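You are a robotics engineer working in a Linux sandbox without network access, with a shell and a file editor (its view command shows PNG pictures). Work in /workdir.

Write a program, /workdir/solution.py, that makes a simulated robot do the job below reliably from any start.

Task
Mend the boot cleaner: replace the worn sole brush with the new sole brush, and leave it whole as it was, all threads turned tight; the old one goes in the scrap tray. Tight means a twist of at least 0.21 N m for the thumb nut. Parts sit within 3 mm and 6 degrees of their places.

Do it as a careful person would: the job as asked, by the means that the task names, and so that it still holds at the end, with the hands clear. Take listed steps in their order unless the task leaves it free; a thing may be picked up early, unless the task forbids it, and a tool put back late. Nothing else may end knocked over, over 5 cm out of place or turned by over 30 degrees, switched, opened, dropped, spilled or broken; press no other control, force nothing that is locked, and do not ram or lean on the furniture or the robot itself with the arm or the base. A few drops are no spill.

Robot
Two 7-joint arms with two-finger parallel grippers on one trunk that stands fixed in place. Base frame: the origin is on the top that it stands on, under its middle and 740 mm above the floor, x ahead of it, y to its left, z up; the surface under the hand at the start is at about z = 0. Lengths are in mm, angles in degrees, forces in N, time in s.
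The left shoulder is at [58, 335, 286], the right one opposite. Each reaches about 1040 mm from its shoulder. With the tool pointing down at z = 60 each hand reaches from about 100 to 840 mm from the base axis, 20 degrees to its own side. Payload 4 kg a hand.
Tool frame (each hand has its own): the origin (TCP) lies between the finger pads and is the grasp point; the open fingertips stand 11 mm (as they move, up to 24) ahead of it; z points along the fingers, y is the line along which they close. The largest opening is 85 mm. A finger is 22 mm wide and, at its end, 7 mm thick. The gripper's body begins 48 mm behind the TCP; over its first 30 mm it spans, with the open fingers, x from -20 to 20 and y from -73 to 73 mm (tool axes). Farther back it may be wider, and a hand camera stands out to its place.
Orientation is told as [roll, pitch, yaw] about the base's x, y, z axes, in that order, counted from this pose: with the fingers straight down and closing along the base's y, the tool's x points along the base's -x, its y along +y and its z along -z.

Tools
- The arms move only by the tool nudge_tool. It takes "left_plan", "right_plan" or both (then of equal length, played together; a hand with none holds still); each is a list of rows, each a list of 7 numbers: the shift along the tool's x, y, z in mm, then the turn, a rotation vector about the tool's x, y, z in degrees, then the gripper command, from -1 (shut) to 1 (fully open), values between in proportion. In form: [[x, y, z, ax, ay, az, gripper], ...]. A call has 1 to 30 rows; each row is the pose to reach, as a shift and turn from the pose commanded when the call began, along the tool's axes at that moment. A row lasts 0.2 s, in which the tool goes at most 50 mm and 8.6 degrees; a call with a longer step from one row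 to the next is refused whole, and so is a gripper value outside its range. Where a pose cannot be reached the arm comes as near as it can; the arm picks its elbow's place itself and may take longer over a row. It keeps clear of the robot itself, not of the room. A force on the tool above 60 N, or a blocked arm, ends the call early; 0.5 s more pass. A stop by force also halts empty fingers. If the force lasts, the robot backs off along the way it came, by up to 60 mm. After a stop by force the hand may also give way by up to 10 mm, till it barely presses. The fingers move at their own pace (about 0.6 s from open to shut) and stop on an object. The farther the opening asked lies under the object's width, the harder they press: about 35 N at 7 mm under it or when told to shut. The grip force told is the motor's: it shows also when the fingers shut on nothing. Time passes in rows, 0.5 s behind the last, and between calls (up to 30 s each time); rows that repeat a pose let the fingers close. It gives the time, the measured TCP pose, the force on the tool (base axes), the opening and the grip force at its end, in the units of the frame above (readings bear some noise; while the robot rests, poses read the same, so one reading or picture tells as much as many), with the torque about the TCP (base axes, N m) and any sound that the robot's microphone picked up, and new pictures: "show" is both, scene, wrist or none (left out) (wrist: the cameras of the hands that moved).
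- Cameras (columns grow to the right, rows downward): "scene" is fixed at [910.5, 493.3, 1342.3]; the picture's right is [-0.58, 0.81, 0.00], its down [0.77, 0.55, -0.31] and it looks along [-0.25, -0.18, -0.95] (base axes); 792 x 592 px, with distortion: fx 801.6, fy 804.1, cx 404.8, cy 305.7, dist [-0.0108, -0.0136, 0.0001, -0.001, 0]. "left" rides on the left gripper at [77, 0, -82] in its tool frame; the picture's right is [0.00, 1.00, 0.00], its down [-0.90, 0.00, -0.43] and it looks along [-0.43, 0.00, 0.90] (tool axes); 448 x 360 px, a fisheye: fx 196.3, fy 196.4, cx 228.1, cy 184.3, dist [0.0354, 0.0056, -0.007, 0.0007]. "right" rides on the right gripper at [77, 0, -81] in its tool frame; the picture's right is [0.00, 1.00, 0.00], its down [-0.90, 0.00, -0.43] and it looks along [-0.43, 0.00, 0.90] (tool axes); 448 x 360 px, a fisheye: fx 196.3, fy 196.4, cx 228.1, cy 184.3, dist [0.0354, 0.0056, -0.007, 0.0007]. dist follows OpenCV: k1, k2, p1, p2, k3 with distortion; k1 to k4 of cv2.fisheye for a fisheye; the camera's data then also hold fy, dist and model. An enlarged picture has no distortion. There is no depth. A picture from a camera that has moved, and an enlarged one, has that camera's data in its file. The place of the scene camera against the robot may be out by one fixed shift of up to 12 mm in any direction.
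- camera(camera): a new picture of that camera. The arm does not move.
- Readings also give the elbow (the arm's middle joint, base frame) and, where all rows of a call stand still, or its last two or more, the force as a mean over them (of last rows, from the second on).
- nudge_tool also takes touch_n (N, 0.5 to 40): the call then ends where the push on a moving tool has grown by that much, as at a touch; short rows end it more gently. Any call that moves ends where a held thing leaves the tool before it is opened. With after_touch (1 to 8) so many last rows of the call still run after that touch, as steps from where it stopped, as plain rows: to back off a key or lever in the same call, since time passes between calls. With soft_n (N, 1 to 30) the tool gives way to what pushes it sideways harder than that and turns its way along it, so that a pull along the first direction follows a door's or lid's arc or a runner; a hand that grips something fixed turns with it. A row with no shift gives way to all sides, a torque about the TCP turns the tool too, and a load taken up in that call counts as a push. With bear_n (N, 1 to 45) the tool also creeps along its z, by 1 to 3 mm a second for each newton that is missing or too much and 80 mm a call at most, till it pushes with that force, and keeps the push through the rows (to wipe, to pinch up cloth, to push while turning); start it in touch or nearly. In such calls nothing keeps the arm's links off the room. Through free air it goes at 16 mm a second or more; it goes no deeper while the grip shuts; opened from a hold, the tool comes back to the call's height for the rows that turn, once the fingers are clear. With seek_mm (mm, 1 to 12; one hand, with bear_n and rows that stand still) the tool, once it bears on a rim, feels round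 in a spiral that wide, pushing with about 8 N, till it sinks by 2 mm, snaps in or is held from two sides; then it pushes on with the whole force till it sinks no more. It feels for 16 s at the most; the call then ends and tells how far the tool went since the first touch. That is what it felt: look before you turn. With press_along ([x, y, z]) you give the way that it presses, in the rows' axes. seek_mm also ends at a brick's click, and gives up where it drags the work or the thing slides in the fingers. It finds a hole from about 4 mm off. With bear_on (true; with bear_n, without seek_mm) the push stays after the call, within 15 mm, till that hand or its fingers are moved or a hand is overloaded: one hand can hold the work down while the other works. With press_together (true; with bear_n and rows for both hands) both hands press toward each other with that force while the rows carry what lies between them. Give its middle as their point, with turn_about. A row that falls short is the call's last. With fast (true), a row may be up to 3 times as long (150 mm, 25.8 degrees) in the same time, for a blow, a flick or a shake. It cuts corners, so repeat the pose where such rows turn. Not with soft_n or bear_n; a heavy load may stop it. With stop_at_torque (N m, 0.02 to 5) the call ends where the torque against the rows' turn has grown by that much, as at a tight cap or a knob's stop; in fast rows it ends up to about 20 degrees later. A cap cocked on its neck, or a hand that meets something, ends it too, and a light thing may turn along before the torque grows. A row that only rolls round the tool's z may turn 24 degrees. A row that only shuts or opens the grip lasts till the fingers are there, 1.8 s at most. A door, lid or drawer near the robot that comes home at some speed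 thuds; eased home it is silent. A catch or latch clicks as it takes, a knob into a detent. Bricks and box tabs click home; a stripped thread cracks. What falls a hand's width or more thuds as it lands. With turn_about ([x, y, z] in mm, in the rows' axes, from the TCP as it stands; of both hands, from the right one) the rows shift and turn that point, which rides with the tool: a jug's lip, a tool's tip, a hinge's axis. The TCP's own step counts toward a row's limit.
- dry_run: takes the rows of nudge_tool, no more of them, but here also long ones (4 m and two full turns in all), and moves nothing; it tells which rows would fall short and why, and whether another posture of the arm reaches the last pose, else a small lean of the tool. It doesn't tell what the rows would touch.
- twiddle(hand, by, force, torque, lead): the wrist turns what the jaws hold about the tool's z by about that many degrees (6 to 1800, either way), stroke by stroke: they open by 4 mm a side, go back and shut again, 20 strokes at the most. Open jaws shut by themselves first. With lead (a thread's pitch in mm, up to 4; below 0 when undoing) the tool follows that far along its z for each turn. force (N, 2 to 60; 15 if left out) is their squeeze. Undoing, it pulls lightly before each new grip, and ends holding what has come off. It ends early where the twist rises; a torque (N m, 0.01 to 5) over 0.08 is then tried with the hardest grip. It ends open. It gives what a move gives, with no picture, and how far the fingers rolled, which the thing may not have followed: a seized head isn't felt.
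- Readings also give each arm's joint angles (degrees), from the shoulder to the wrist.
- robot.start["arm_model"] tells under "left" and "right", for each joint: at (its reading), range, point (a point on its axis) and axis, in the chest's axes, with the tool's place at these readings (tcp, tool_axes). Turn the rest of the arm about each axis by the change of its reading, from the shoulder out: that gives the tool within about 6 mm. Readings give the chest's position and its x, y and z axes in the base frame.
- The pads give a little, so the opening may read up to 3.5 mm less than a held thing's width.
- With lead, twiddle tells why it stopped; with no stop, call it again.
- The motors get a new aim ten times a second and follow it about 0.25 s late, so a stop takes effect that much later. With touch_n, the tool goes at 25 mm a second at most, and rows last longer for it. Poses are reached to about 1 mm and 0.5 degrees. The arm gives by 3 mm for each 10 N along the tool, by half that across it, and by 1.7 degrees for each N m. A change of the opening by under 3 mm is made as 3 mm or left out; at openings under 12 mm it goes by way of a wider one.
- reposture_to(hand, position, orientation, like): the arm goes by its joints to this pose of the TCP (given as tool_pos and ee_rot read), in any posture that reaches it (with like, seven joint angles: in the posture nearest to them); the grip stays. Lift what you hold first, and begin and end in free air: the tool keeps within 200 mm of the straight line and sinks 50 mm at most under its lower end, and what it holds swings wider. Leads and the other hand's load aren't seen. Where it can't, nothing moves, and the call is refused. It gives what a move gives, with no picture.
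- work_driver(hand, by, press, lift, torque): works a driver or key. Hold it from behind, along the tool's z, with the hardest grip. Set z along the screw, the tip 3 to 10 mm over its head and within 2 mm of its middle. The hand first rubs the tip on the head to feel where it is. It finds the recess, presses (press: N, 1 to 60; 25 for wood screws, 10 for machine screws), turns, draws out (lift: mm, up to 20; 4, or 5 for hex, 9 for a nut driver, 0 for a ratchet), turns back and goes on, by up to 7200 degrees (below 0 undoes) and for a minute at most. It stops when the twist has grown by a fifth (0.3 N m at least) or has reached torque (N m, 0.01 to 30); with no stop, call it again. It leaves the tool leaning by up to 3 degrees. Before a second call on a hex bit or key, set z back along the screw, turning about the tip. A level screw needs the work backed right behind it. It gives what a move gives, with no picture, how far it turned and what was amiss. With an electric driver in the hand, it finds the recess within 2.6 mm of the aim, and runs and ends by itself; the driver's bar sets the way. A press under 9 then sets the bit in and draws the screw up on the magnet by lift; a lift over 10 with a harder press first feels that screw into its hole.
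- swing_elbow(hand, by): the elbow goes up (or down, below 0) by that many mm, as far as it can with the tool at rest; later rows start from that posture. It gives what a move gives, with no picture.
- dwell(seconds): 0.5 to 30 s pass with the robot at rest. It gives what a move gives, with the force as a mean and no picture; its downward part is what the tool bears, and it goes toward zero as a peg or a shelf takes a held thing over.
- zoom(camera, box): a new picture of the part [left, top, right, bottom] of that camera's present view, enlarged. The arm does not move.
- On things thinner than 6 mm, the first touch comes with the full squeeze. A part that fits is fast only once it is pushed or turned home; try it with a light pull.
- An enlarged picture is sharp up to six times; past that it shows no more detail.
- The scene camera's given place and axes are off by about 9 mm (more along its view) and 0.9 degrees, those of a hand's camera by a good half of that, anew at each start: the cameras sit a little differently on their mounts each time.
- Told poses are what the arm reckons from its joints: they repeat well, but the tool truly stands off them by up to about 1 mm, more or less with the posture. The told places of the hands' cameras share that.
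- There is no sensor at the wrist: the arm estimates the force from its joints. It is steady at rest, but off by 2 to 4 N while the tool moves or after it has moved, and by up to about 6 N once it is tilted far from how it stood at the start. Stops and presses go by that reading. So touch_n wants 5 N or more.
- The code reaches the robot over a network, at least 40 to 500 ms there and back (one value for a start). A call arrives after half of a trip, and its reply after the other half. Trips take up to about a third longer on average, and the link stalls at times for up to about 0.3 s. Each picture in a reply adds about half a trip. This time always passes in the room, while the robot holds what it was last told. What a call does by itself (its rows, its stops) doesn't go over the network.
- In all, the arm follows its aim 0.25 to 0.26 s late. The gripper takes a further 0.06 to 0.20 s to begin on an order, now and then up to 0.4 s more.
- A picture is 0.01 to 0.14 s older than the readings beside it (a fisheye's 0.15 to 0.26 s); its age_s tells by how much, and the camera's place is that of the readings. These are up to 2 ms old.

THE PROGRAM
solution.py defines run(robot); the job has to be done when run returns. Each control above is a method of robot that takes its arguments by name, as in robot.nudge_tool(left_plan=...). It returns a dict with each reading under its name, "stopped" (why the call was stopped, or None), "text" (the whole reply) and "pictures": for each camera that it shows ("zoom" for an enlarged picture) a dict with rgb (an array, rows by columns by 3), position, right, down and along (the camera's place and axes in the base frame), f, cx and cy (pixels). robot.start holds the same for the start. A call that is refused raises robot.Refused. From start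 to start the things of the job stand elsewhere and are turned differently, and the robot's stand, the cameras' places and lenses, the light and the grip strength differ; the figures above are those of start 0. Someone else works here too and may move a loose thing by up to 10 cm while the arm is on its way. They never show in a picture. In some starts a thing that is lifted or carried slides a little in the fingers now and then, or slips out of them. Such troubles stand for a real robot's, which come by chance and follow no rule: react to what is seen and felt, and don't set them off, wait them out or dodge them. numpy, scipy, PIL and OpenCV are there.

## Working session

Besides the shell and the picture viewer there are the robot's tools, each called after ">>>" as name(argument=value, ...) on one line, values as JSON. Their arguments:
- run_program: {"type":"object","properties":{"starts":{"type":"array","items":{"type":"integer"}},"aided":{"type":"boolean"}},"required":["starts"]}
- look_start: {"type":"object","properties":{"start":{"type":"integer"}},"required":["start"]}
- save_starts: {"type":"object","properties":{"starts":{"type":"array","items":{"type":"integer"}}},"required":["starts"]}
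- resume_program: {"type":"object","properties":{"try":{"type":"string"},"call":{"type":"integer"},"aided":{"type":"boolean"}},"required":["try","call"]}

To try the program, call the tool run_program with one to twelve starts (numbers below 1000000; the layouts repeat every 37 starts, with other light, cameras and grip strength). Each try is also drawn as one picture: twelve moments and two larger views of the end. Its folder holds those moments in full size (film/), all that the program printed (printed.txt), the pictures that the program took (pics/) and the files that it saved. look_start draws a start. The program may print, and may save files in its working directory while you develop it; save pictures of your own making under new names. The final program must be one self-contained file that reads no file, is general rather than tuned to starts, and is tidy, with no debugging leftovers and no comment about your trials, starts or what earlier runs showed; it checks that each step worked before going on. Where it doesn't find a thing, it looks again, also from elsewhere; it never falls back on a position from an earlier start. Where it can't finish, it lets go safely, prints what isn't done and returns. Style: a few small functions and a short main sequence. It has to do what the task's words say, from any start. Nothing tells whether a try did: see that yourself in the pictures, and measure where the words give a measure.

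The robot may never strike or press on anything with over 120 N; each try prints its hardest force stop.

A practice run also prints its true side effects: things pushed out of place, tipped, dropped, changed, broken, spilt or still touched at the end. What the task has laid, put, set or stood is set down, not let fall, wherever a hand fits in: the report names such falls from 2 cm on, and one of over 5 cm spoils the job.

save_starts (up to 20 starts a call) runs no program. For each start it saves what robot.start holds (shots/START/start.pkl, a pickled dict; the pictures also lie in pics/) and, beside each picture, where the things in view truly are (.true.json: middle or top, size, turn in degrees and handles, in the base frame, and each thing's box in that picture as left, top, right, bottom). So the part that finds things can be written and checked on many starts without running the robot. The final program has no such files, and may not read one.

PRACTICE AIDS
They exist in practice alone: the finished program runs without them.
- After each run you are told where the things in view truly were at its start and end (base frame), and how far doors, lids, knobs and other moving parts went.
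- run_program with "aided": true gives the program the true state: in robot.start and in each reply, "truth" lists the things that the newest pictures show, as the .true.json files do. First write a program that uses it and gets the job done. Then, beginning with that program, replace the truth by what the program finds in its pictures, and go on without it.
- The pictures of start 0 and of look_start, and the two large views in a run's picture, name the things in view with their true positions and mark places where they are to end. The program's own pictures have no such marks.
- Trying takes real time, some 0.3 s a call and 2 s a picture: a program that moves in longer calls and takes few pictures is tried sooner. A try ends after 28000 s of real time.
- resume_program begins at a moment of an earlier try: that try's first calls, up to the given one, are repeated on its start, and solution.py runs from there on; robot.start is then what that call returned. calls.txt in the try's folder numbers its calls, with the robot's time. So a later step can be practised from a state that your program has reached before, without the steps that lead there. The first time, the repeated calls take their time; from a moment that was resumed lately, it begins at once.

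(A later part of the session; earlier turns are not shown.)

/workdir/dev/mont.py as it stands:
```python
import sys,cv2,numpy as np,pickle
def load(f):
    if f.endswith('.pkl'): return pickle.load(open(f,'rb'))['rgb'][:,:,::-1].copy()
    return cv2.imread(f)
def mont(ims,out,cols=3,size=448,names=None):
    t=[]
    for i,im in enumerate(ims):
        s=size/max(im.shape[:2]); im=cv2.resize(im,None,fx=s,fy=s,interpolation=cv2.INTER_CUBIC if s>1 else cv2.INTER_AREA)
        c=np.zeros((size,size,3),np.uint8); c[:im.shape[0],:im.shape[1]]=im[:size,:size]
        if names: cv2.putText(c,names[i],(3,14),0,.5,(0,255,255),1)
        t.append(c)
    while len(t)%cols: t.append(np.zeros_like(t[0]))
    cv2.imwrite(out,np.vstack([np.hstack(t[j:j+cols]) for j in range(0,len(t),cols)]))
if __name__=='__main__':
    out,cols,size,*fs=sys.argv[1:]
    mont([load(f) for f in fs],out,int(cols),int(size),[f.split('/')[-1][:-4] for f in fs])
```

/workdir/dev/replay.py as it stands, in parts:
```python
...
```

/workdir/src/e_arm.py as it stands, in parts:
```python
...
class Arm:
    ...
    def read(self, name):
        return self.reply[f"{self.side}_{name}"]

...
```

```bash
        if not (arm.reaches(hand) and arm.reaches(lifted)):
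            return np.inf
        squeeze = max(0, -headroom(heights, apply(hand, underside(hand_blocks(part.shape.width + 12) + [CAMERA]))))
        stretch = arm.stretch(hand[:2, 3], hand[2, 3])
        return 10 * squeeze + 0.2 * abs(arm.polar(hand)[3]) + max(0, 290 - stretch, stretch - 680)

    def plan(self, part, goal=None, arms=None):
        """The best arm, grip and turn of the goal for taking the part there; no arm if none reaches both."""
        heights = self.table.heights(self.solids(*(t for t in self.things if t is part or t is self.tray or t.seated)), 0)
        best, least = (None, None, None), np.inf
        for arm in arms or self.arms:
            for grip in [inv(arm.hold)] if arm.load else part.shape.grips:
                start = 0 if arm.load else self.cost(arm, part, levelled(part.pose) @ grip, heights)
                start += 60 * (arm is not self.arm) + 0.5 * norm(grip[:2, 3])
                for turn in part.shape.turns if start < least else []:
                    total = start + (0 if goal is None else self.cost(arm, part, goal @ turn @ grip, heights))
                    if total < least:
                        best, least = (arm, grip, turn), total
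        return best

    def free_spot(self, part, holders):
        """A roomy place near the cleaner where each holder, an arm with its grip, can stand the part."""
        solids = self.solids(part)
        for other in self.things:
            for T in (other.spot, None if other.seated else other.pose):
                if T is not None and other is not part and other.shape.width:
                    solids += [(T, box) for box in other.shape.blocks + [block(50, other.shape.width + 80, 0, 1)]]
        room, heights = self.table.room(solids), self.table.heights(solids)
        places = CORNER + CELL * np.argwhere(room > 20)[::3]
        shifts = np.c_[places, np.zeros(len(places))][:, None]
        hand = underside(hand_blocks(part.shape.width + 24) + [CAMERA], 25)
        best, most = None, -np.inf
        for yaw in range(0, 360, 15):
            turn = pose(yaw=yaw)
            margin = room[cell_of(shifts + apply(turn, underside(part.shape.blocks)))].min(1)
            score = np.where(margin > 8, np.minimum(margin, 45), -np.inf) - 0.06 * norm(places - self.base.pose[:2, 3], axis=1)
            for arm, grip in holders:
                H = turn @ grip
                out = places + H[:2, 3] - arm.foot
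                stretch, roll = arm.stretch(out + arm.foot, H[2, 3]), wrap(yaw_of(H) - bearing(out.T) - 180)
                fits = (stretch > NEAREST + 25) & (stretch < FARTHEST - 60) & (np.abs(roll) < MAX_ROLL - 20)
                score = np.where(fits & (headroom(heights, shifts + apply(H, hand)) > -1), score - 0.03 * np.abs(roll), -np.inf)
            if score.max(initial=most) > most:
                best, most = pose(*places[score.argmax()], 0, yaw), score.max()
        if best is None:
            raise Unfinished(f"there is no room to put the {part.name} down")
        return best

    # ------------------------------------------------------------ handling

    def clear_height(self, part, T):
        """How far a part at T has to rise to be free of the posts or the tray's rim."""
        if apart(T, self.base.pose) < POST_X + 20:
            return POST_TOP + 8 - T[2, 3]
        return 40 if apart(T, self.tray.pose) < 60 else 15

    def pick(self, part, grip):
        arm, shape = self.arm, part.shape
        arm.opening = min(shape.width + 24, 85)
        over = levelled(part.pose) @ grip
        self.locate(self.base if part.seated else part, raised(over, 130 if shape.length > 100 else 70))
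        hand = levelled(part.pose) @ grip
        self.travel(raised(hand, 10))
        if arm.feel(hand):
            arm.follow([raised(arm.aim, 30)])
            raise Setback(f"the fingers met something on their way to the {part.name}")
        arm.set_opening(shape.width - 12)
        if abs(arm.read("opening") - shape.width) > 4:
            self.let_go(shape)
            raise Setback(f"the fingers missed the {part.name}")
        seated, rise = part.seated, self.clear_height(part, part.pose)
        arm.load, arm.hold = part, inv(grip)
        if arm.feel(raised(hand, 8), 7, pace=2) or arm.feel(raised(hand, rise), 12):
            arm.feel(hand, 12)
            self.let_go(shape)
            part.pose = hand @ inv(grip)
            part.seated = seated
            raise Setback(f"the {part.name} does not come free")

    def let_go(self, shape):
        self.arm.load = None
        self.arm.set_opening(min(shape.width + 18, 85))
        self.arm.follow([raised(self.arm.aim, 30)], 20)

    def place(self, part, support, seat, nudge):
        """Lowers the load to its seat on the support (or on the table) and lets go once it rests there."""
        arm = self.arm
        goal = (support.pose if support else pose()) @ seat
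        rise = self.clear_height(part, goal)
        over = raised(levelled(goal @ inv(arm.hold)), rise + 10)
        if support:
            self.locate(support, over, (100, -100) if support is self.base else (80,))
            goal = support.pose @ seat
        self.travel(raised(levelled(goal @ inv(arm.hold)), rise))
        self.measure_hold()
        hand = goal @ inv(arm.hold) @ pose(*nudge)
        arm.follow([raised(hand, max(rise, arm.aim[2, 3] - hand[2, 3]))])
        touched = arm.feel(raised(hand, 4)) or arm.feel(raised(hand, -5), pace=1.5)
        if not touched or arm.pose[2, 3] - hand[2, 3] > 2.5:
            arm.feel(raised(hand, rise), 15)
            raise Setback(f"the {part.name} did not come down on its place")
        self.let_go(part.shape)
        part.pose, part.seated = goal, support is self.base

    def move(self, part, support, seat):
        """Takes the part to its seat on the support (or on the table), by way of the table if no arm reaches both."""
        for nudge in NUDGES:
            try:
                goal = (support.pose if support else pose()) @ seat
                arm, grip, turn = self.plan(part, goal, [self.arm] if self.arm.load else None)
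                if arm is None:
                    self.hand_over(part, goal)
                    continue
                self.use(arm)
                if not arm.calibrated:
                    self.calibrate()
                if not arm.load:
                    self.pick(part, grip)
                return self.place(part, support, seat @ turn, nudge)
            except Setback as setback:
                print(f"{setback}; trying again")
        raise Unfinished(f"the {part.name} could not be put in its place")

    def hand_over(self, part, goal):
        """Stands the part where the arm that reaches the goal can take it."""
        giver = self.plan(part, None, [self.arm] if self.arm.load else None)
        start, part.pose = (part.pose, part.seated), goal
        taker = self.plan(part)
        part.pose, part.seated = start
        if giver[0] is None or taker[0] is None:
            raise Unfinished(f"the {part.name} is out of reach")
        spot = self.free_spot(part, [giver[:2]] + [(taker[0], giver[1])])
        self.move(part, None, spot)

    # ------------------------------------------------------------ the nuts

    def reach_nut(self, nut, roll):
        """Puts open fingers round the nut on its post, with the wrist rolled for a stroke."""
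        arm = self.plan(nut)[0]
        if arm is None:
            raise Unfinished("a thumb nut is out of reach")
        self.use(arm)
        if not arm.calibrated:
            self.calibrate()
        arm.opening = NUT.width + 14
        self.locate(self.base, arm.rolled(raised(nut.pose, 100), 0))
        hand = arm.rolled(nut.pose @ NUT.grips[0], roll)
        self.travel(raised(hand, 10))
        if arm.feel(hand):
            raise Setback("the fingers met something on their way to the thumb nut")

    def stroke(self, nut, turn, press=0.0):
        """Turns the nut by turn degrees, following its thread, and rolls the open hand back; tells whether it bound."""
        arm, start, rise = self.arm, self.arm.aim, PITCH * turn / 360
        share = np.linspace(0, 1, STROKE_ROWS + 1)
        rows = [(np.array([0, 0, rise * s - press * (s > 0), 0, 0, turn * s]), NUT.width - 12) for s in share]
        bound = arm.play(rows, **({"stop_at_torque": 0.15} if turn < 0 else {}))
        if abs(arm.read("opening") - NUT.width) > 4:
            raise Setback("the thumb nut is not between the fingers")
        if bound:
            arm.set_opening(NUT.width + 14)
            return True
        arm.play([(np.array([0, 0, press * (s > 0), 0, 0, -turn * s]), NUT.width + 14) for s in share])
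        arm.aim, nut.seat = raised(start, rise), raised(nut.seat, rise)
        return False

    def undo(self, nut):
        self.reach_nut(nut, -STROKE / 2)
        while nut.seat[2, 3] < THREAD_START + 0.5:
            self.stroke(nut, STROKE)
        nut.seat = at_height(nut.seat, THREAD_START)
        self.let_go(NUT)

    def tighten(self, nut):
        self.reach_nut(nut, STROKE / 2)
        while nut.seat[2, 3] > 109 + 1.5 and not self.stroke(nut, -STROKE, press=1.0):
            pass
        arm = self.arm
        arm.follow(arm.arc(arm.rolled(arm.aim, 0)))
        for _ in range(3):
            arm.reply = self.robot.twiddle(hand=arm.side, by=720, torque=TIGHT, lead=PITCH)
            arm.aim = arm.pose
            if "twist" in arm.reply["text"]:
                break
        self.let_go(NUT)


def run(robot):
    job = Job(robot)
    try:
        job.survey()
        for nut in job.nuts:
            job.undo(nut)
            job.move(nut, None, nut.spot)
        for part in (*job.sides, job.frame):
            job.move(part, None, part.spot)
        job.move(job.worn, job.tray, pose(z=4))
        for part in (job.new, job.frame, *job.sides[::-1]):
            job.move(part, job.base, part.seat)
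        for nut in job.nuts[::-1]:
            job.move(nut, job.base, nut.seat)
            job.tighten(nut)
    except Unfinished as reason:
        print(f"Not done: {reason}.")
E
python3 - <<'E'
s=open('/workdir/src/c_vision.py').read()
s=s.replace('''        self.pose = self.told @ mount
        if "rgb" in picture:
            smooth = cv2.GaussianBlur(picture["rgb"].astype(np.float32), (0, 0), 0.7)
            self.colours = np.log(smooth + 25)
''','''        self.pose, self.solids = self.told @ mount, []
        self.colours = np.log(cv2.GaussianBlur(picture["rgb"].astype(np.float32), (0, 0), 0.7) + 25)
''')
s=s.replace("solids = solids + [(T, box) for box in shape.blocks]","solids = solids + view.solids + [(T, box) for box in shape.blocks]")
open('/workdir/src/c_vision.py','w').write(s)
E
cat > /workdir/dev/hook.py <<'E'

# ======== development hooks ========
import pickle as _pk, os as _os, sys as _sys, time as _time, traceback as _tb, glob as _glob
np.set_printoptions(precision=1, suppress=True, linewidth=220)
_LOG=[]; _LIVE=[True]
def _log(*a,show=False):
    s=' '.join(map(str,a)); _LOG.append(s)
    if show and _LIVE[0]: _print(s)
_print=print
def print(*a): _log('>>',*a,show=True)
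def _brief(T): return np.r_[T[:3,3],yaw_of(T),Rotation.from_matrix(T[:3,:3]).as_euler('xyz',degrees=True)[[1,0]]]
def _pack(r):
    r=dict(r); r['pictures']={k:{**p,'rgb':cv2.imencode('.png',p['rgb'])[1]} for k,p in (r.get('pictures') or {}).items()}; return r
def _unpack(r):
    r=dict(r); r['pictures']={k:{**p,'rgb':cv2.imdecode(p['rgb'],1)} for k,p in r['pictures'].items()}; return r
class _End(BaseException): pass
class _Robot:
    def __init__(s,robot,tape):
        s.robot,s.tape,s.rec=robot,tape,[]; s.Refused=robot.Refused if robot else RuntimeError
        s.start=_unpack(tape[0][2]) if tape else robot.start; s.rec.append(('start',{},_pack(s.start))); s.last=s.start; s.truth=[]
        _LIVE[0]=not tape
    def __getattr__(s,name):
        def f(**kw):
            n=len(s.rec)
            if n<len(s.tape):
                if s.tape[n][0]!=name: _log('TAPE MISMATCH',n,name,s.tape[n][0],show=True); raise _End()
                r=_unpack(s.tape[n][2]); s.rec.append(s.tape[n])
            else:
                if s.robot is None or n>_STOP: raise _End()
                _LIVE[0]=True
                r=getattr(s.robot,name)(**kw); s.rec.append((name,kw,_pack(r)))
            s.last=r; s.truth=r.get('truth') or s.truth
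            side=kw.get('hand') or ('left' if 'left_plan' in kw else 'right' if 'right_plan' in kw else None)
            if side:
                g=lambda k:np.array(r[f'{side}_{k}']); q=g('joint angles')
                extra=[x[:260] for x in r['text'].split('\n') if not x.startswith(('left_','right_','chest','time')) and 'joints allow' not in x]
                opt={k:v for k,v in kw.items() if 'plan' not in k and k!='hand'}
                _log(f"  #{n} {side[0]} {name if name!='nudge_tool' else len(kw[side+'_plan'])} {opt or ''} t{r['time']} p{g('tool_pos')} r{g('ee_rot')} F{g('ft_force')} Tz{g('torque')[2]} o{g('opening')}/{g('grip_force')} q3,7 {q[2]:.0f},{q[6]:.0f}",extra or '')
            else: _log(f'  #{n} {name} {kw}')
            return r
        return f
_FITS=[]
def _wrap(cls,name,fmt):
    old=getattr(cls,name)
    def f(self,*a,**k):
        _log(f'{name}',fmt(self,*a,**k) if fmt else ''); return old(self,*a,**k)
    setattr(cls,name,f)
for _n in ('pick','place','move','undo','tighten','locate','hand_over','find'):
    if hasattr(Job,_n): _wrap(Job,_n,lambda s,*a,**k:' '.join(x.name for x in a if isinstance(x,Thing)))
_NAMES={id(v):k for k,v in list(globals().items()) if isinstance(v,Shape)}
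_refine=refine
def refine(views,shape,T,freedom,solids,*a,**k):
    R,share=_refine(views,shape,T,freedom,solids,*a,**k); n=len(_R[0].rec)-1
    _FITS.append((n,views,shape,T,R,solids,share))
    _log(f'    fit#{n} {_NAMES[id(shape)]} {_brief(R)} d{step_between(T,R)} share {share:.2f}'); return R,share
_calibrate=calibrate
def calibrate(*a):
    m,T,e=_calibrate(*a); _log('    calib',np.round(step_between(np.eye(4),m),2).tolist(),_brief(T),f'{e:.2f}'); return m,T,e
_mh=Job.measure_hold
def _measure_hold(s,*a):
    h=s.arm.hold; r=_mh(s,*a); _log('    hold change',step_between(np.eye(4),s.arm.hold@inv(h)),'now',_brief(s.arm.hold)); return r
Job.measure_hold=_measure_hold
_R=[None]; _J=[None]; _init=Job.__init__
def _ji(s,r): _init(s,r); _J[0]=s
Job.__init__=_ji
_run=run
def run(robot,tape=None):
    if tape is None:
        tape=[]
        if robot.start['time']>0:
            for f in _TAPES:
                t=_pk.load(open(f,'rb'))
                k=[i for i,x in enumerate(t) if abs(x[2]['time']-robot.start['time'])<.051 and np.allclose(x[2]['left_tool_pos']+x[2]['right_tool_pos'],robot.start['left_tool_pos']+robot.start['right_tool_pos'],atol=.3)]
                if k: tape=t[:(_AT if _AT else k[0])+1]; break
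            else: _print('no tape'); return
    r=_R[0]=_Robot(robot,tape); t0=_time.process_time()
    try: _run(r)
    except _End: pass
    except Exception: _log(_tb.format_exc(),show=True)
    finally:
        _log(f'calls {len(r.rec)-1} time {r.last["time"]} cpu {_time.process_time()-t0:.0f}',show=True)
        if robot is not None:
            _pk.dump(r.rec,open('tape.pkl','wb')); open('log.txt','w').write('\n'.join(_LOG)+'\n')
E
cat > /workdir/dev/build.py <<'E'
"""build.py [final] [stop=N] [at=N] [tape files...] [extra=file]"""
import sys,glob
src=''.join(open(f).read().rstrip('\n')+'\n\n' for f in sorted(glob.glob('/workdir/src/[a-z]_*.py'))).rstrip('\n')+'\n'
def dev(args=[]):
    o=dict(a.split('=') for a in args if '=' in a)
    return src+f"\n_STOP={o.get('stop',99999)};_AT={o.get('at',0)};_TAPES={['/workdir/runs/'+a+'/tape.pkl' for a in args if '=' not in a]}\n"+(open(o['extra']).read() if 'extra' in o else '')+open('/workdir/dev/hook.py').read()
if __name__=='__main__':
    open('/workdir/solution.py','w').write(src if 'final' in sys.argv else dev(sys.argv[1:]))
E
cat > /workdir/dev/replay.py <<'E'
"""exec me; replay(run_dir) runs the present source on a recorded tape."""
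import sys,pickle,glob,time
sys.path.insert(0,'/workdir/dev')
from mont import mont
import build
open('/tmp/devsol.py','w').write(build.dev())
exec(compile(build.dev(),'/tmp/devsol.py','exec'))
def tape_of(d): return pickle.load(open(f'/workdir/runs/{d}/tape.pkl','rb'))
def replay(d,upto=None):
    _LOG.clear(); _FITS.clear(); run(None,tape_of(d)[:upto]); return _J[0]
def draw(view,items,solids=[],k=1.5):
    im=cv2.resize(view.lens['rgb'][:,:,::-1].copy(),None,fx=k,fy=k,interpolation=cv2.INTER_CUBIC)
    for shape,T in items:
        for o in shape.outlines:
            P=apply(T,o.silhouette(apply(inv(T),view.pose[:3,3]))); h=hidden(view.pose[:3,3],P,solids+view.solids+[(T,b) for b in shape.blocks])
            for u,hh in zip(view.project(P),h):
                if np.abs(u).max()<5000: cv2.circle(im,tuple(np.round(((u+.5)*k-.5)*16).astype(int)),20,(255,120,0) if hh else (255,0,255),-1,cv2.LINE_AA,4)
    return im
def show_fits(sel,out='/tmp/m.png',cols=4,size=448):
    ims,names=[],[]
    for n,views,shape,T,R,solids,share in _FITS:
        if sel(n,_NAMES[id(shape)]):
            for v in views: ims.append(draw(v,[(shape,R)],solids)); names.append(f'#{n} {_NAMES[id(shape)]} {share:.2f}')
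    mont(ims,out,cols,size,names)
def chart(job):
    im=np.zeros((*CELLS,3),np.uint8); im[job.table.bare]=(150,150,150); im[job.table.tall]=(0,0,200)
    im[relief(job.solids())>0]=(0,160,0)
    im[relief([(t.spot,b) for t in job.things if t.spot is not None for b in t.shape.blocks])>0]=(0,220,255)
    return im[::-1,::-1].copy()
E
cd /workdir; python3 dev/build.py stop=24; python3 -c "
exec(open('/workdir/dev/replay.py').read())
d=pickle.load(open('shots/0/start.pkl','rb'))
run(None,[('start',{},_pack(d))]); _print('\n'.join(_LOG))"
```

```text
find base
calls 0 time 0.0 cpu 3
```

```bash
cd /workdir; wc -l src/*.py dev/hook.py solution.py; grep -n "^_STOP" solution.py; python3 -m py_compile solution.py && echo ok
```

```text
   90 src/a_geometry.py
   97 src/b_shapes.py
  169 src/c_vision.py
   71 src/d_table.py
  123 src/e_arm.py
  363 src/f_job.py
   83 dev/hook.py
 1001 solution.py
 1997 total
918:_STOP=24;_AT=0;_TAPES=[]
ok
```

>>> run_program(starts=[0,1,2,4,7,8,9,13,14,17,18,22], aided=true)

```text
start 0: the program ran to its end; ended at 80 s after 24 calls; force stops 0; side effects: bs nut1 is still touched; picture: runs/009_start0/film.png
truly, at the start (base frame, mm): boot cleaner base middle [478.0, 276.0, 62.0], turned 166.0 degrees; keeper frame middle [478.0, 276.0, 42.0], turned 166.0 degrees; new sole brush middle [220.0, 238.0, 20.0], turned 136.0 degrees; side brush middle [564.0, 254.0, 71.0], turned 166.0 degrees; side brush middle [393.0, 297.0, 71.0], turned -14.0 degrees; thumb nut middle [575.0, 251.0, 117.0], turned 166.0 degrees; thumb nut middle [381.0, 300.0, 117.0], turned 166.0 degrees; worn sole brush middle [478.0, 276.0, 34.0], turned 166.0 degrees; scrap top [780.0, 275.0, 4.0], turned 180.0 degrees; leaflet middle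 [459.0, -228.0, 133.0], turned 165.0 degrees
truly, at the end (base frame, mm): boot cleaner base middle [478.0, 276.0, 62.0], turned 166.0 degrees; keeper frame middle [478.0, 276.0, 42.0], turned 166.0 degrees; new sole brush middle [220.0, 238.0, 20.0], turned 136.0 degrees; side brush middle [564.0, 254.0, 71.0], turned 166.0 degrees; side brush middle [393.0, 297.0, 72.0], turned -14.0 degrees; thumb nut middle [575.0, 251.0, 117.0], turned 166.0 degrees; thumb nut middle [381.0, 300.0, 119.0], turned -49.0 degrees; worn sole brush middle [478.0, 276.0, 34.0], turned 166.0 degrees; scrap top [780.0, 275.0, 4.0], turned 180.0 degrees; scrap tray middle [780.0, 275.0, 15.0], turned 180.0 degrees
calls 24 time 80.2 cpu 14

start 1: the program ran to its end; ended at 74 s after 24 calls; force stops 0; side effects: none; picture: runs/009_start1/film.png
truly, at the start (base frame, mm): boot cleaner base middle [209.0, -38.0, 62.0], turned 95.0 degrees; keeper frame middle [209.0, -38.0, 42.0], turned 95.0 degrees; new sole brush middle [216.0, 288.0, 20.0], turned -20.0 degrees; side brush middle [217.0, -125.0, 71.0], turned 95.0 degrees; side brush middle [201.0, 50.0, 71.0], turned -85.0 degrees; thumb nut middle [218.0, -137.0, 117.0], turned 95.0 degrees; thumb nut middle [200.0, 62.0, 117.0], turned 95.0 degrees; worn sole brush middle [209.0, -38.0, 34.0], turned 95.0 degrees; scrap top [275.0, -380.0, 4.0], turned 90.0 degrees; scrap tray middle [275.0, -380.0, 15.0], turned 90.0 degrees
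truly, at the end (base frame, mm): boot cleaner base middle [209.0, -38.0, 62.0], turned 95.0 degrees; keeper frame middle [209.0, -38.0, 42.0], turned 95.0 degrees; new sole brush middle [216.0, 288.0, 20.0], turned -20.0 degrees; side brush middle [217.0, -125.0, 71.0], turned 95.0 degrees; side brush middle [201.0, 50.0, 72.0], turned -85.0 degrees; thumb nut middle [218.0, -137.0, 117.0], turned 95.0 degrees; thumb nut middle [200.0, 62.0, 118.0], turned -12.0 degrees; worn sole brush middle [209.0, -38.0, 34.0], turned 95.0 degrees; scrap top [275.0, -380.0, 4.0], turned 90.0 degrees; leaflet middle [-181.0, -12.0, 133.0], turned 87.0 degrees
calls 24 time 73.8 cpu 15

start 2: the program ran to its end; ended at 78 s after 24 calls; force stops 0; side effects: none; picture: runs/009_start2/film.png
truly, at the start (base frame, mm): boot cleaner base middle [544.0, 64.0, 62.0], turned -150.0 degrees; keeper frame middle [544.0, 64.0, 42.0], turned -150.0 degrees; new sole brush middle [278.0, 220.0, 20.0], turned 176.0 degrees; side brush middle [620.0, 108.0, 71.0], turned -150.0 degrees; side brush middle [467.0, 20.0, 71.0], turned 30.0 degrees; thumb nut middle [631.0, 114.0, 117.0], turned -150.0 degrees; thumb nut middle [457.0, 14.0, 117.0], turned -150.0 degrees; worn sole brush middle [544.0, 64.0, 34.0], turned -150.0 degrees; scrap top [780.0, 275.0, 4.0], turned 180.0 degrees; leaflet middle [350.0, -246.0, 133.0], turned 166.0 degrees
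truly, at the end (base frame, mm): boot cleaner base middle [544.0, 64.0, 62.0], turned -150.0 degrees; keeper frame middle [544.0, 64.0, 42.0], turned -150.0 degrees; new sole brush middle [278.0, 220.0, 20.0], turned 176.0 degrees; side brush middle [620.0, 108.0, 71.0], turned -150.0 degrees; side brush middle [467.0, 20.0, 71.0], turned 30.0 degrees; thumb nut middle [631.0, 114.0, 117.0], turned -150.0 degrees; thumb nut middle [457.0, 14.0, 117.0], turned -150.0 degrees; worn sole brush middle [544.0, 64.0, 34.0], turned -150.0 degrees; scrap top [780.0, 275.0, 4.0], turned 180.0 degrees; scrap tray middle [780.0, 275.0, 15.0], turned 180.0 degrees
calls 24 time 77.5 cpu 14

start 4: the program ran to its end; ended at 75 s after 24 calls; force stops 0; side effects: none; picture: runs/009_start4/film.png
truly, at the start (base frame, mm): boot cleaner base middle [209.0, 5.0, 62.0], turned 59.0 degrees; keeper frame middle [209.0, 5.0, 42.0], turned 59.0 degrees; new sole brush middle [242.0, 315.0, 20.0], turned 64.0 degrees; side brush middle [164.0, -71.0, 71.0], turned 59.0 degrees; side brush middle [254.0, 81.0, 71.0], turned -121.0 degrees; thumb nut middle [158.0, -81.0, 117.0], turned 59.0 degrees; thumb nut middle [260.0, 91.0, 117.0], turned 59.0 degrees; worn sole brush middle [209.0, 5.0, 34.0], turned 59.0 degrees; scrap top [275.0, -280.0, 4.0], turned 90.0 degrees; scrap tray middle [275.0, -280.0, 15.0], turned 90.0 degrees
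truly, at the end (base frame, mm): boot cleaner base middle [209.0, 5.0, 62.0], turned 59.0 degrees; keeper frame middle [209.0, 5.0, 42.0], turned 59.0 degrees; new sole brush middle [242.0, 315.0, 20.0], turned 64.0 degrees; side brush middle [164.0, -71.0, 71.0], turned 59.0 degrees; side brush middle [254.0, 81.0, 72.0], turned -121.0 degrees; thumb nut middle [158.0, -81.0, 117.0], turned 59.0 degrees; thumb nut middle [260.0, 91.0, 118.0], turned -49.0 degrees; worn sole brush middle [209.0, 5.0, 34.0], turned 59.0 degrees; scrap top [275.0, -280.0, 4.0], turned 90.0 degrees; scrap tray middle [275.0, -280.0, 15.0], turned 90.0 degrees
calls 24 time 75.1 cpu 14

start 7: the program ran to its end; ended at 70 s after 24 calls; force stops 0; side effects: bs nut0 is still touched; picture: runs/009_start7/film.png
truly, at the start (base frame, mm): boot cleaner base middle [487.0, 78.0, 62.0], turned -175.0 degrees; keeper frame middle [487.0, 78.0, 42.0], turned -175.0 degrees; new sole brush middle [182.0, 249.0, 20.0], turned -101.0 degrees; side brush middle [575.0, 86.0, 71.0], turned -175.0 degrees; side brush middle [399.0, 71.0, 71.0], turned 5.0 degrees; thumb nut middle [587.0, 87.0, 117.0], turned -175.0 degrees; thumb nut middle [388.0, 70.0, 117.0], turned -175.0 degrees; worn sole brush middle [487.0, 78.0, 34.0], turned -175.0 degrees; scrap top [780.0, 275.0, 4.0], turned 180.0 degrees; leaflet middle [491.0, -186.0, 133.0], turned -174.0 degrees
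truly, at the end (base frame, mm): boot cleaner base middle [487.0, 78.0, 62.0], turned -175.0 degrees; keeper frame middle [487.0, 78.0, 42.0], turned -175.0 degrees; new sole brush middle [182.0, 249.0, 20.0], turned -101.0 degrees; side brush middle [575.0, 86.0, 72.0], turned -175.0 degrees; side brush middle [399.0, 71.0, 71.0], turned 5.0 degrees; thumb nut middle [587.0, 87.0, 118.0], turned 78.0 degrees; thumb nut middle [388.0, 70.0, 117.0], turned -175.0 degrees; worn sole brush middle [487.0, 78.0, 34.0], turned -175.0 degrees; scrap top [780.0, 275.0, 4.0], turned 180.0 degrees; leaflet middle [491.0, -186.0, 133.0], turned -174.0 degrees; scrap tray middle [780.0, 275.0, 15.0], turned 180.0 degrees
calls 24 time 69.7 cpu 15

start 8: the program ran to its end; ended at 71 s after 24 calls; force stops 0; side effects: bs nut1 is still touched; picture: runs/009_start8/film.png
truly, at the start (base frame, mm): boot cleaner base middle [232.0, -233.0, 62.0], turned 93.0 degrees; keeper frame middle [232.0, -233.0, 42.0], turned 93.0 degrees; new sole brush middle [242.0, 28.0, 20.0], turned 60.0 degrees; side brush middle [236.0, -321.0, 71.0], turned 93.0 degrees; side brush middle [228.0, -144.0, 71.0], turned -87.0 degrees; thumb nut middle [236.0, -332.0, 117.0], turned 93.0 degrees; thumb nut middle [228.0, -133.0, 117.0], turned 93.0 degrees; worn sole brush middle [232.0, -233.0, 34.0], turned 93.0 degrees; scrap top [225.0, -530.0, 4.0], turned 90.0 degrees; scrap tray middle [225.0, -530.0, 15.0], turned 90.0 degrees
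truly, at the end (base frame, mm): boot cleaner base middle [232.0, -233.0, 62.0], turned 93.0 degrees; keeper frame middle [232.0, -233.0, 42.0], turned 93.0 degrees; new sole brush middle [242.0, 28.0, 20.0], turned 60.0 degrees; side brush middle [236.0, -321.0, 71.0], turned 93.0 degrees; side brush middle [228.0, -144.0, 72.0], turned -87.0 degrees; thumb nut middle [236.0, -333.0, 117.0], turned 93.0 degrees; thumb nut middle [228.0, -133.0, 118.0], turned -18.0 degrees; worn sole brush middle [232.0, -233.0, 34.0], turned 93.0 degrees; scrap top [225.0, -530.0, 4.0], turned 90.0 degrees; scrap tray middle [225.0, -530.0, 15.0], turned 90.0 degrees
calls 24 time 71.2 cpu 14

start 9: the program ran to its end; ended at 79 s after 24 calls; force stops 0; side effects: none; picture: runs/009_start9/film.png
truly, at the start (base frame, mm): boot cleaner base middle [210.0, 40.0, 62.0], turned 22.0 degrees; keeper frame middle [210.0, 40.0, 42.0], turned 22.0 degrees; new sole brush middle [326.0, 284.0, 20.0], turned -134.0 degrees; side brush middle [128.0, 7.0, 71.0], turned 22.0 degrees; side brush middle [292.0, 73.0, 71.0], turned -158.0 degrees; thumb nut middle [118.0, 2.0, 117.0], turned 22.0 degrees; thumb nut middle [303.0, 77.0, 117.0], turned 22.0 degrees; worn sole brush middle [210.0, 40.0, 34.0], turned 22.0 degrees; scrap top [375.0, -280.0, 4.0], turned 90.0 degrees; scrap tray middle [375.0, -280.0, 15.0], turned 90.0 degrees
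truly, at the end (base frame, mm): boot cleaner base middle [210.0, 40.0, 62.0], turned 22.0 degrees; keeper frame middle [210.0, 40.0, 42.0], turned 22.0 degrees; new sole brush middle [326.0, 284.0, 20.0], turned -134.0 degrees; side brush middle [128.0, 7.0, 71.0], turned 22.0 degrees; side brush middle [292.0, 73.0, 72.0], turned -158.0 degrees; thumb nut middle [118.0, 2.0, 117.0], turned 22.0 degrees; thumb nut middle [303.0, 77.0, 118.0], turned -86.0 degrees; worn sole brush middle [210.0, 40.0, 34.0], turned 22.0 degrees; scrap top [375.0, -280.0, 4.0], turned 90.0 degrees; scrap tray middle [375.0, -280.0, 15.0], turned 90.0 degrees
calls 24 time 78.6 cpu 15

start 13: the program ran to its end; ended at 72 s after 24 calls; force stops 0; side effects: none; picture: runs/009_start13/film.png
truly, at the start (base frame, mm): boot cleaner base middle [202.0, -31.0, 62.0], turned 81.0 degrees; keeper frame middle [202.0, -31.0, 42.0], turned 81.0 degrees; new sole brush middle [253.0, 225.0, 20.0], turned 102.0 degrees; side brush middle [188.0, -118.0, 71.0], turned 81.0 degrees; side brush middle [217.0, 56.0, 71.0], turned -99.0 degrees; thumb nut middle [186.0, -129.0, 117.0], turned 81.0 degrees; thumb nut middle [219.0, 68.0, 117.0], turned 81.0 degrees; worn sole brush middle [202.0, -31.0, 34.0], turned 81.0 degrees; scrap top [225.0, -330.0, 4.0], turned 90.0 degrees; scrap tray middle [225.0, -330.0, 15.0], turned 90.0 degrees
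truly, at the end (base frame, mm): boot cleaner base middle [202.0, -31.0, 62.0], turned 81.0 degrees; keeper frame middle [202.0, -31.0, 42.0], turned 81.0 degrees; new sole brush middle [253.0, 225.0, 20.0], turned 102.0 degrees; side brush middle [188.0, -118.0, 71.0], turned 81.0 degrees; side brush middle [217.0, 56.0, 72.0], turned -99.0 degrees; thumb nut middle [186.0, -129.0, 117.0], turned 81.0 degrees; thumb nut middle [219.0, 68.0, 118.0], turned -28.0 degrees; worn sole brush middle [202.0, -31.0, 34.0], turned 81.0 degrees; scrap top [225.0, -330.0, 4.0], turned 90.0 degrees; scrap tray middle [225.0, -330.0, 15.0], turned 90.0 degrees
calls 24 time 71.6 cpu 14

start 14: the program ran to its end; ended at 75 s after 24 calls; force stops 0; side effects: none; picture: runs/009_start14/film.png
truly, at the start (base frame, mm): boot cleaner base middle [542.0, -106.0, 62.0], turned -19.0 degrees; keeper frame middle [542.0, -106.0, 42.0], turned -19.0 degrees; new sole brush middle [913.0, -217.0, 20.0], turned 88.0 degrees; side brush middle [459.0, -78.0, 71.0], turned -19.0 degrees; side brush middle [626.0, -135.0, 71.0], turned 161.0 degrees; thumb nut middle [448.0, -74.0, 117.0], turned -19.0 degrees; thumb nut middle [637.0, -138.0, 117.0], turned -19.0 degrees; worn sole brush middle [542.0, -106.0, 34.0], turned -19.0 degrees; scrap top [399.0, -296.0, 4.0], turned -1.0 degrees; leaflet middle [429.0, 191.0, 133.0], turned -7.0 degrees; scrap tray middle [399.0, -296.0, 15.0], turned -1.0 degrees
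truly, at the end (base frame, mm): boot cleaner base middle [542.0, -106.0, 62.0], turned -19.0 degrees; keeper frame middle [542.0, -106.0, 42.0], turned -19.0 degrees; new sole brush middle [913.0, -217.0, 20.0], turned 88.0 degrees; side brush middle [459.0, -78.0, 72.0], turned -19.0 degrees; side brush middle [626.0, -135.0, 71.0], turned 161.0 degrees; thumb nut middle [448.0, -74.0, 118.0], turned -126.0 degrees; thumb nut middle [637.0, -138.0, 117.0], turned -19.0 degrees; worn sole brush middle [542.0, -106.0, 34.0], turned -19.0 degrees; scrap top [399.0, -296.0, 4.0], turned -1.0 degrees; scrap tray middle [399.0, -296.0, 15.0], turned -1.0 degrees; leaflet middle [429.0, 191.0, 133.0], turned -7.0 degrees
calls 24 time 75.1 cpu 15

start 17: the program ran to its end; ended at 72 s after 24 calls; force stops 0; side effects: none; picture: runs/009_start17/film.png
truly, at the start (base frame, mm): boot cleaner base middle [283.0, -252.0, 62.0], turned 93.0 degrees; keeper frame middle [283.0, -252.0, 42.0], turned 93.0 degrees; new sole brush middle [257.0, 79.0, 20.0], turned -31.0 degrees; side brush middle [288.0, -340.0, 71.0], turned 93.0 degrees; side brush middle [279.0, -164.0, 71.0], turned -87.0 degrees; thumb nut middle [288.0, -352.0, 117.0], turned 93.0 degrees; thumb nut middle [278.0, -152.0, 117.0], turned 93.0 degrees; worn sole brush middle [283.0, -252.0, 34.0], turned 93.0 degrees; scrap top [325.0, -530.0, 4.0], turned 90.0 degrees; scrap tray middle [325.0, -530.0, 15.0], turned 90.0 degrees
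truly, at the end (base frame, mm): boot cleaner base middle [283.0, -252.0, 62.0], turned 93.0 degrees; keeper frame middle [283.0, -252.0, 42.0], turned 93.0 degrees; new sole brush middle [257.0, 79.0, 20.0], turned -31.0 degrees; side brush middle [288.0, -340.0, 71.0], turned 93.0 degrees; side brush middle [279.0, -164.0, 72.0], turned -87.0 degrees; thumb nut middle [288.0, -352.0, 117.0], turned 93.0 degrees; thumb nut middle [278.0, -152.0, 118.0], turned -15.0 degrees; worn sole brush middle [283.0, -252.0, 34.0], turned 93.0 degrees; scrap top [325.0, -530.0, 4.0], turned 90.0 degrees; scrap tray middle [325.0, -530.0, 15.0], turned 90.0 degrees
calls 24 time 72.3 cpu 14

start 18: the program ran to its end; ended at 76 s after 24 calls; force stops 0; side effects: none; picture: runs/009_start18/film.png
truly, at the start (base frame, mm): boot cleaner base middle [204.0, 8.0, 62.0], turned 84.0 degrees; keeper frame middle [204.0, 8.0, 42.0], turned 84.0 degrees; new sole brush middle [249.0, 213.0, 20.0], turned 176.0 degrees; side brush middle [195.0, -79.0, 71.0], turned 84.0 degrees; side brush middle [213.0, 96.0, 71.0], turned -96.0 degrees; thumb nut middle [194.0, -91.0, 117.0], turned 84.0 degrees; thumb nut middle [214.0, 108.0, 117.0], turned 84.0 degrees; worn sole brush middle [204.0, 8.0, 34.0], turned 84.0 degrees; scrap top [225.0, -330.0, 4.0], turned 90.0 degrees; scrap tray middle [225.0, -330.0, 15.0], turned 90.0 degrees
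truly, at the end (base frame, mm): boot cleaner base middle [204.0, 8.0, 62.0], turned 84.0 degrees; keeper frame middle [204.0, 8.0, 42.0], turned 84.0 degrees; new sole brush middle [249.0, 213.0, 20.0], turned 176.0 degrees; side brush middle [195.0, -79.0, 71.0], turned 84.0 degrees; side brush middle [213.0, 96.0, 72.0], turned -96.0 degrees; thumb nut middle [194.0, -91.0, 117.0], turned 84.0 degrees; thumb nut middle [214.0, 108.0, 118.0], turned -27.0 degrees; worn sole brush middle [204.0, 8.0, 34.0], turned 84.0 degrees; scrap top [225.0, -330.0, 4.0], turned 90.0 degrees
calls 24 time 76.3 cpu 15

start 22: the program ran to its end; ended at 81 s after 24 calls; force stops 0; side effects: none; picture: runs/009_start22/film.png
truly, at the start (base frame, mm): boot cleaner base middle [400.0, 264.0, 62.0], turned 159.0 degrees; keeper frame middle [400.0, 264.0, 42.0], turned 159.0 degrees; new sole brush middle [122.0, 141.0, 20.0], turned 64.0 degrees; side brush middle [483.0, 232.0, 71.0], turned 159.0 degrees; side brush middle [318.0, 296.0, 71.0], turned -21.0 degrees; thumb nut middle [494.0, 228.0, 117.0], turned 159.0 degrees; thumb nut middle [307.0, 300.0, 117.0], turned 159.0 degrees; worn sole brush middle [400.0, 264.0, 34.0], turned 159.0 degrees; scrap top [780.0, 275.0, 4.0], turned 180.0 degrees; leaflet middle [557.0, -264.0, 133.0], turned 177.0 degrees
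truly, at the end (base frame, mm): boot cleaner base middle [400.0, 264.0, 62.0], turned 159.0 degrees; keeper frame middle [400.0, 264.0, 42.0], turned 159.0 degrees; new sole brush middle [122.0, 141.0, 20.0], turned 64.0 degrees; side brush middle [483.0, 232.0, 71.0], turned 159.0 degrees; side brush middle [318.0, 296.0, 72.0], turned -21.0 degrees; thumb nut middle [494.0, 228.0, 117.0], turned 159.0 degrees; thumb nut middle [307.0, 300.0, 118.0], turned 45.0 degrees; worn sole brush middle [400.0, 264.0, 34.0], turned 159.0 degrees; scrap top [780.0, 275.0, 4.0], turned 180.0 degrees
calls 24 time 80.7 cpu 15
```

```bash
cd /workdir; cut -c1-230 runs/009_start0/log.txt; grep -h "calib" runs/009_start*/log.txt; cat > /tmp/t4.py <<'E'
exec(open('/workdir/dev/replay.py').read())
import multiprocessing as mp
def f(d):
    j=replay(d); return chart(j)
ds=sys.argv[1:]
with mp.Pool(2) as p: ims=p.map(f,ds)
mont([i[40:,20:-20] for i in ims],'/tmp/m.png',4,450,ds)
E
python3 /tmp/t4.py $(cd runs; ls -d 009*) > /dev/null
```

```text
find base
  #1 r 1  t3.9 p[459.8   0.6 362.8] r[0. 0. 0.] F[-0.2  0.   0. ] Tz-0.02 o85.3/0.0 q3,7 -5,139 
  #2 r 21  t8.8 p[ 448.1 -276.   456.6] r[   0.     0.2 -144.2] F[ 0.3  1.9 -1.9] Tz-0.03 o85.3/0.0 q3,7 26,33 
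  #3 r 11  t11.8 p[ 390.1 -329.2  660.2] r[  0.1  40.  179.9] F[-0.8 -0.8 -1.3] Tz0.11 o85.3/0.1 q3,7 14,-12 
  #4 l 14  t15.3 p[467.1 262.7 400.2] r[ -0.2   0.2 -74.5] F[1.2 1.1 0. ] Tz0.08 o85.3/0.0 q3,7 0,-115 
  #5 camera {'camera': 'left'}
  #6 l 20  t20.5 p[466.7 262.6 400.1] r[ -0.2  -0.1 170.5] F[1.2 0.2 0.3] Tz0.06 o85.3/0.1 q3,7 -15,-4 
  #7 camera {'camera': 'left'}
  #8 l 20  t25.7 p[466.9 262.5 399.8] r[ 0.1 -0.2 55.5] F[ 1.8 -0.2 -0.5] Tz-0.06 o85.3/0.0 q3,7 -36,106 
  #9 camera {'camera': 'left'}
find scrap tray
find new sole brush
  #10 l 6  t36.9 p[502.9 303.4 379.9] r[ 0.2  0.1 56.5] F[1.2 0.9 0. ] Tz-0.03 o85.3/0.1 q3,7 -35,110 
  #11 zoom {'camera': 'left', 'box': [131, 45, 322, 189]}
  #12 l 9  t39.9 p[522.7 242.  219.9] r[-0.1 -0.1 57. ] F[1.1 0.5 0.3] Tz-0.07 o85.3/0.0 q3,7 -32,97 
  #13 zoom {'camera': 'left', 'box': [121, 70, 392, 265]}
  #14 l 20  t45.0 p[474.2 220.  220. ] r[  0.3   0.  171.6] F[1.6 0.4 0.6] Tz-0.11 o85.3/0.1 q3,7 -7,-9 
  #15 zoom {'camera': 'left', 'box': [104, 28, 277, 283]}
  #16 l 20  t50.2 p[501.1 202.1 220.1] r[  0.2  -0.1 -73. ] F[0.8 0.1 1.3] Tz-0.01 o85.3/0.0 q3,7 19,-115 
  #17 zoom {'camera': 'left', 'box': [72, 16, 382, 233]}
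    fit#17 BASE [474.1 275.7  -4.9 165.6   0.2   0.6] d[-2.  -0.7 -4.9  0.6  0.2  0.1] share 0.98
    fit#17 BASE [474.6 276.7  -5.6 165.5   0.2   1.8] d[ 0.7 -1.  -5.6  1.8  0.2  0. ] share 0.95
    fit#17 BASE [479.9 269.5  -5.2 165.5   0.3   0.5] d[ 1.   0.3 -5.2  0.5  0.3  0. ] share 0.96
    fit#17 BASE [482.8 277.8  -7.1 165.6  -0.   -0.8] d[-4.8 -0.5 -7.1 -0.8 -0.   0.1] share 0.95
    calib [-8.13, 3.86, -4.94, -0.02, 0.77, -0.72] [478.2 274.6  -0.  166.6  -0.    0. ] 0.24
undo thumb nut
locate base
  #18 l 20  t58.0 p[380.9 297.6 208.9] r[  0.1   0.1 174.5] F[1.2 0.7 0. ] Tz0.0 o44.3/0.0 q3,7 0,0 
  #19 zoom {'camera': 'left', 'box': [56, 16, 392, 225]}
    fit#19 BASE [480.1 275.5  -0.  166.6  -0.    0. ] d[-0.4  0.5 -0.  -0.  -0.   0. ] share 0.95
  #20 l 21  t63.3 p[382.5 298.9 158.8] r[ 0.  -0.1 48.6] F[1.2 0.9 0.2] Tz0.1 o44.3/0.0 q3,7 -22,117 
  #21 l 1 {'touch_n': 6.0} t65.0 p[382.4 298.7 135.7] r[ 0.  -0.1 48.6] F[1.1 0.8 0.6] Tz0.07 o44.3/0.1 q3,7 -21,115 
  #22 l 19  t70.0 p[381.4 299.9 137. ] r[  0.1   0.1 -59.2] F[-3.1  3.7  1. ] Tz-0.03 o30.0/34.5 q3,7 69,-85 
  #23 l 19  t75.2 p[382.5 298.8 136.4] r[ 0.  -0.2 48.2] F[ 1.5 -1.3  0. ] Tz-0.05 o44.1/0.1 q3,7 -50,96 
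  #24 l 19  t80.2 p[381.3 299.6 137. ] r[  0.2   0.  -59.7] F[-3.   2.4  0.1] Tz-0.12 o29.6/34.5 q3,7 61,-91 
calls 24 time 80.2 cpu 14
    calib [-8.13, 3.86, -4.94, -0.02, 0.77, -0.72] [478.2 274.6  -0.  166.6  -0.    0. ] 0.24
    calib [1.74, -1.28, 1.35, -0.4, -0.05, 0.18] [209.6 -36.8   0.   95.   -0.   -0. ] 0.16
    calib [5.8, 3.29, -2.26, 0.66, 0.3, -0.49] [202.4 -29.4  -0.   80.5  -0.   -0. ] 0.18
    calib [0.05, -3.61, -12.96, -0.26, -0.44, -0.11] [ 541.9 -107.    -0.   161.1   -0.    -0. ] 0.17
    calib [6.33, -0.24, 3.72, -0.08, 0.27, 0.38] [ 282.  -251.3    0.    92.9   -0.    -0. ] 0.18
    calib [-1.72, -1.01, -9.96, 0.5, 0.44, 0.21] [203.8   9.2  -0.   84.5  -0.   -0. ] 0.20
    calib [-2.22, -3.74, -3.87, -0.5, -0.1, -0.12] [543.4  62.8  -0.   29.7  -0.    0. ] 0.23
    calib [2.68, 1.49, 2.89, 0.06, -0.09, 0.51] [399.8 263.8  -0.  158.6  -0.    0. ] 0.15
    calib [-5.08, 0.84, -16.49, 0.1, 0.82, -0.86] [209.    5.1  -0.   60.    0.   -0. ] 0.21
    calib [3.4, -0.65, 1.05, -0.01, -0.67, -0.1] [487.2  77.7   0.    5.1   0.    0. ] 0.19
    calib [-1.44, 2.01, -4.04, 0.58, 0.32, -0.02] [ 231.7 -233.3   -0.    92.8   -0.    -0. ] 0.22
    calib [1.67, -1.41, 5.16, -0.41, -0.82, 0.76] [209.5  41.2   0.   21.4   0.    0. ] 0.17
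```

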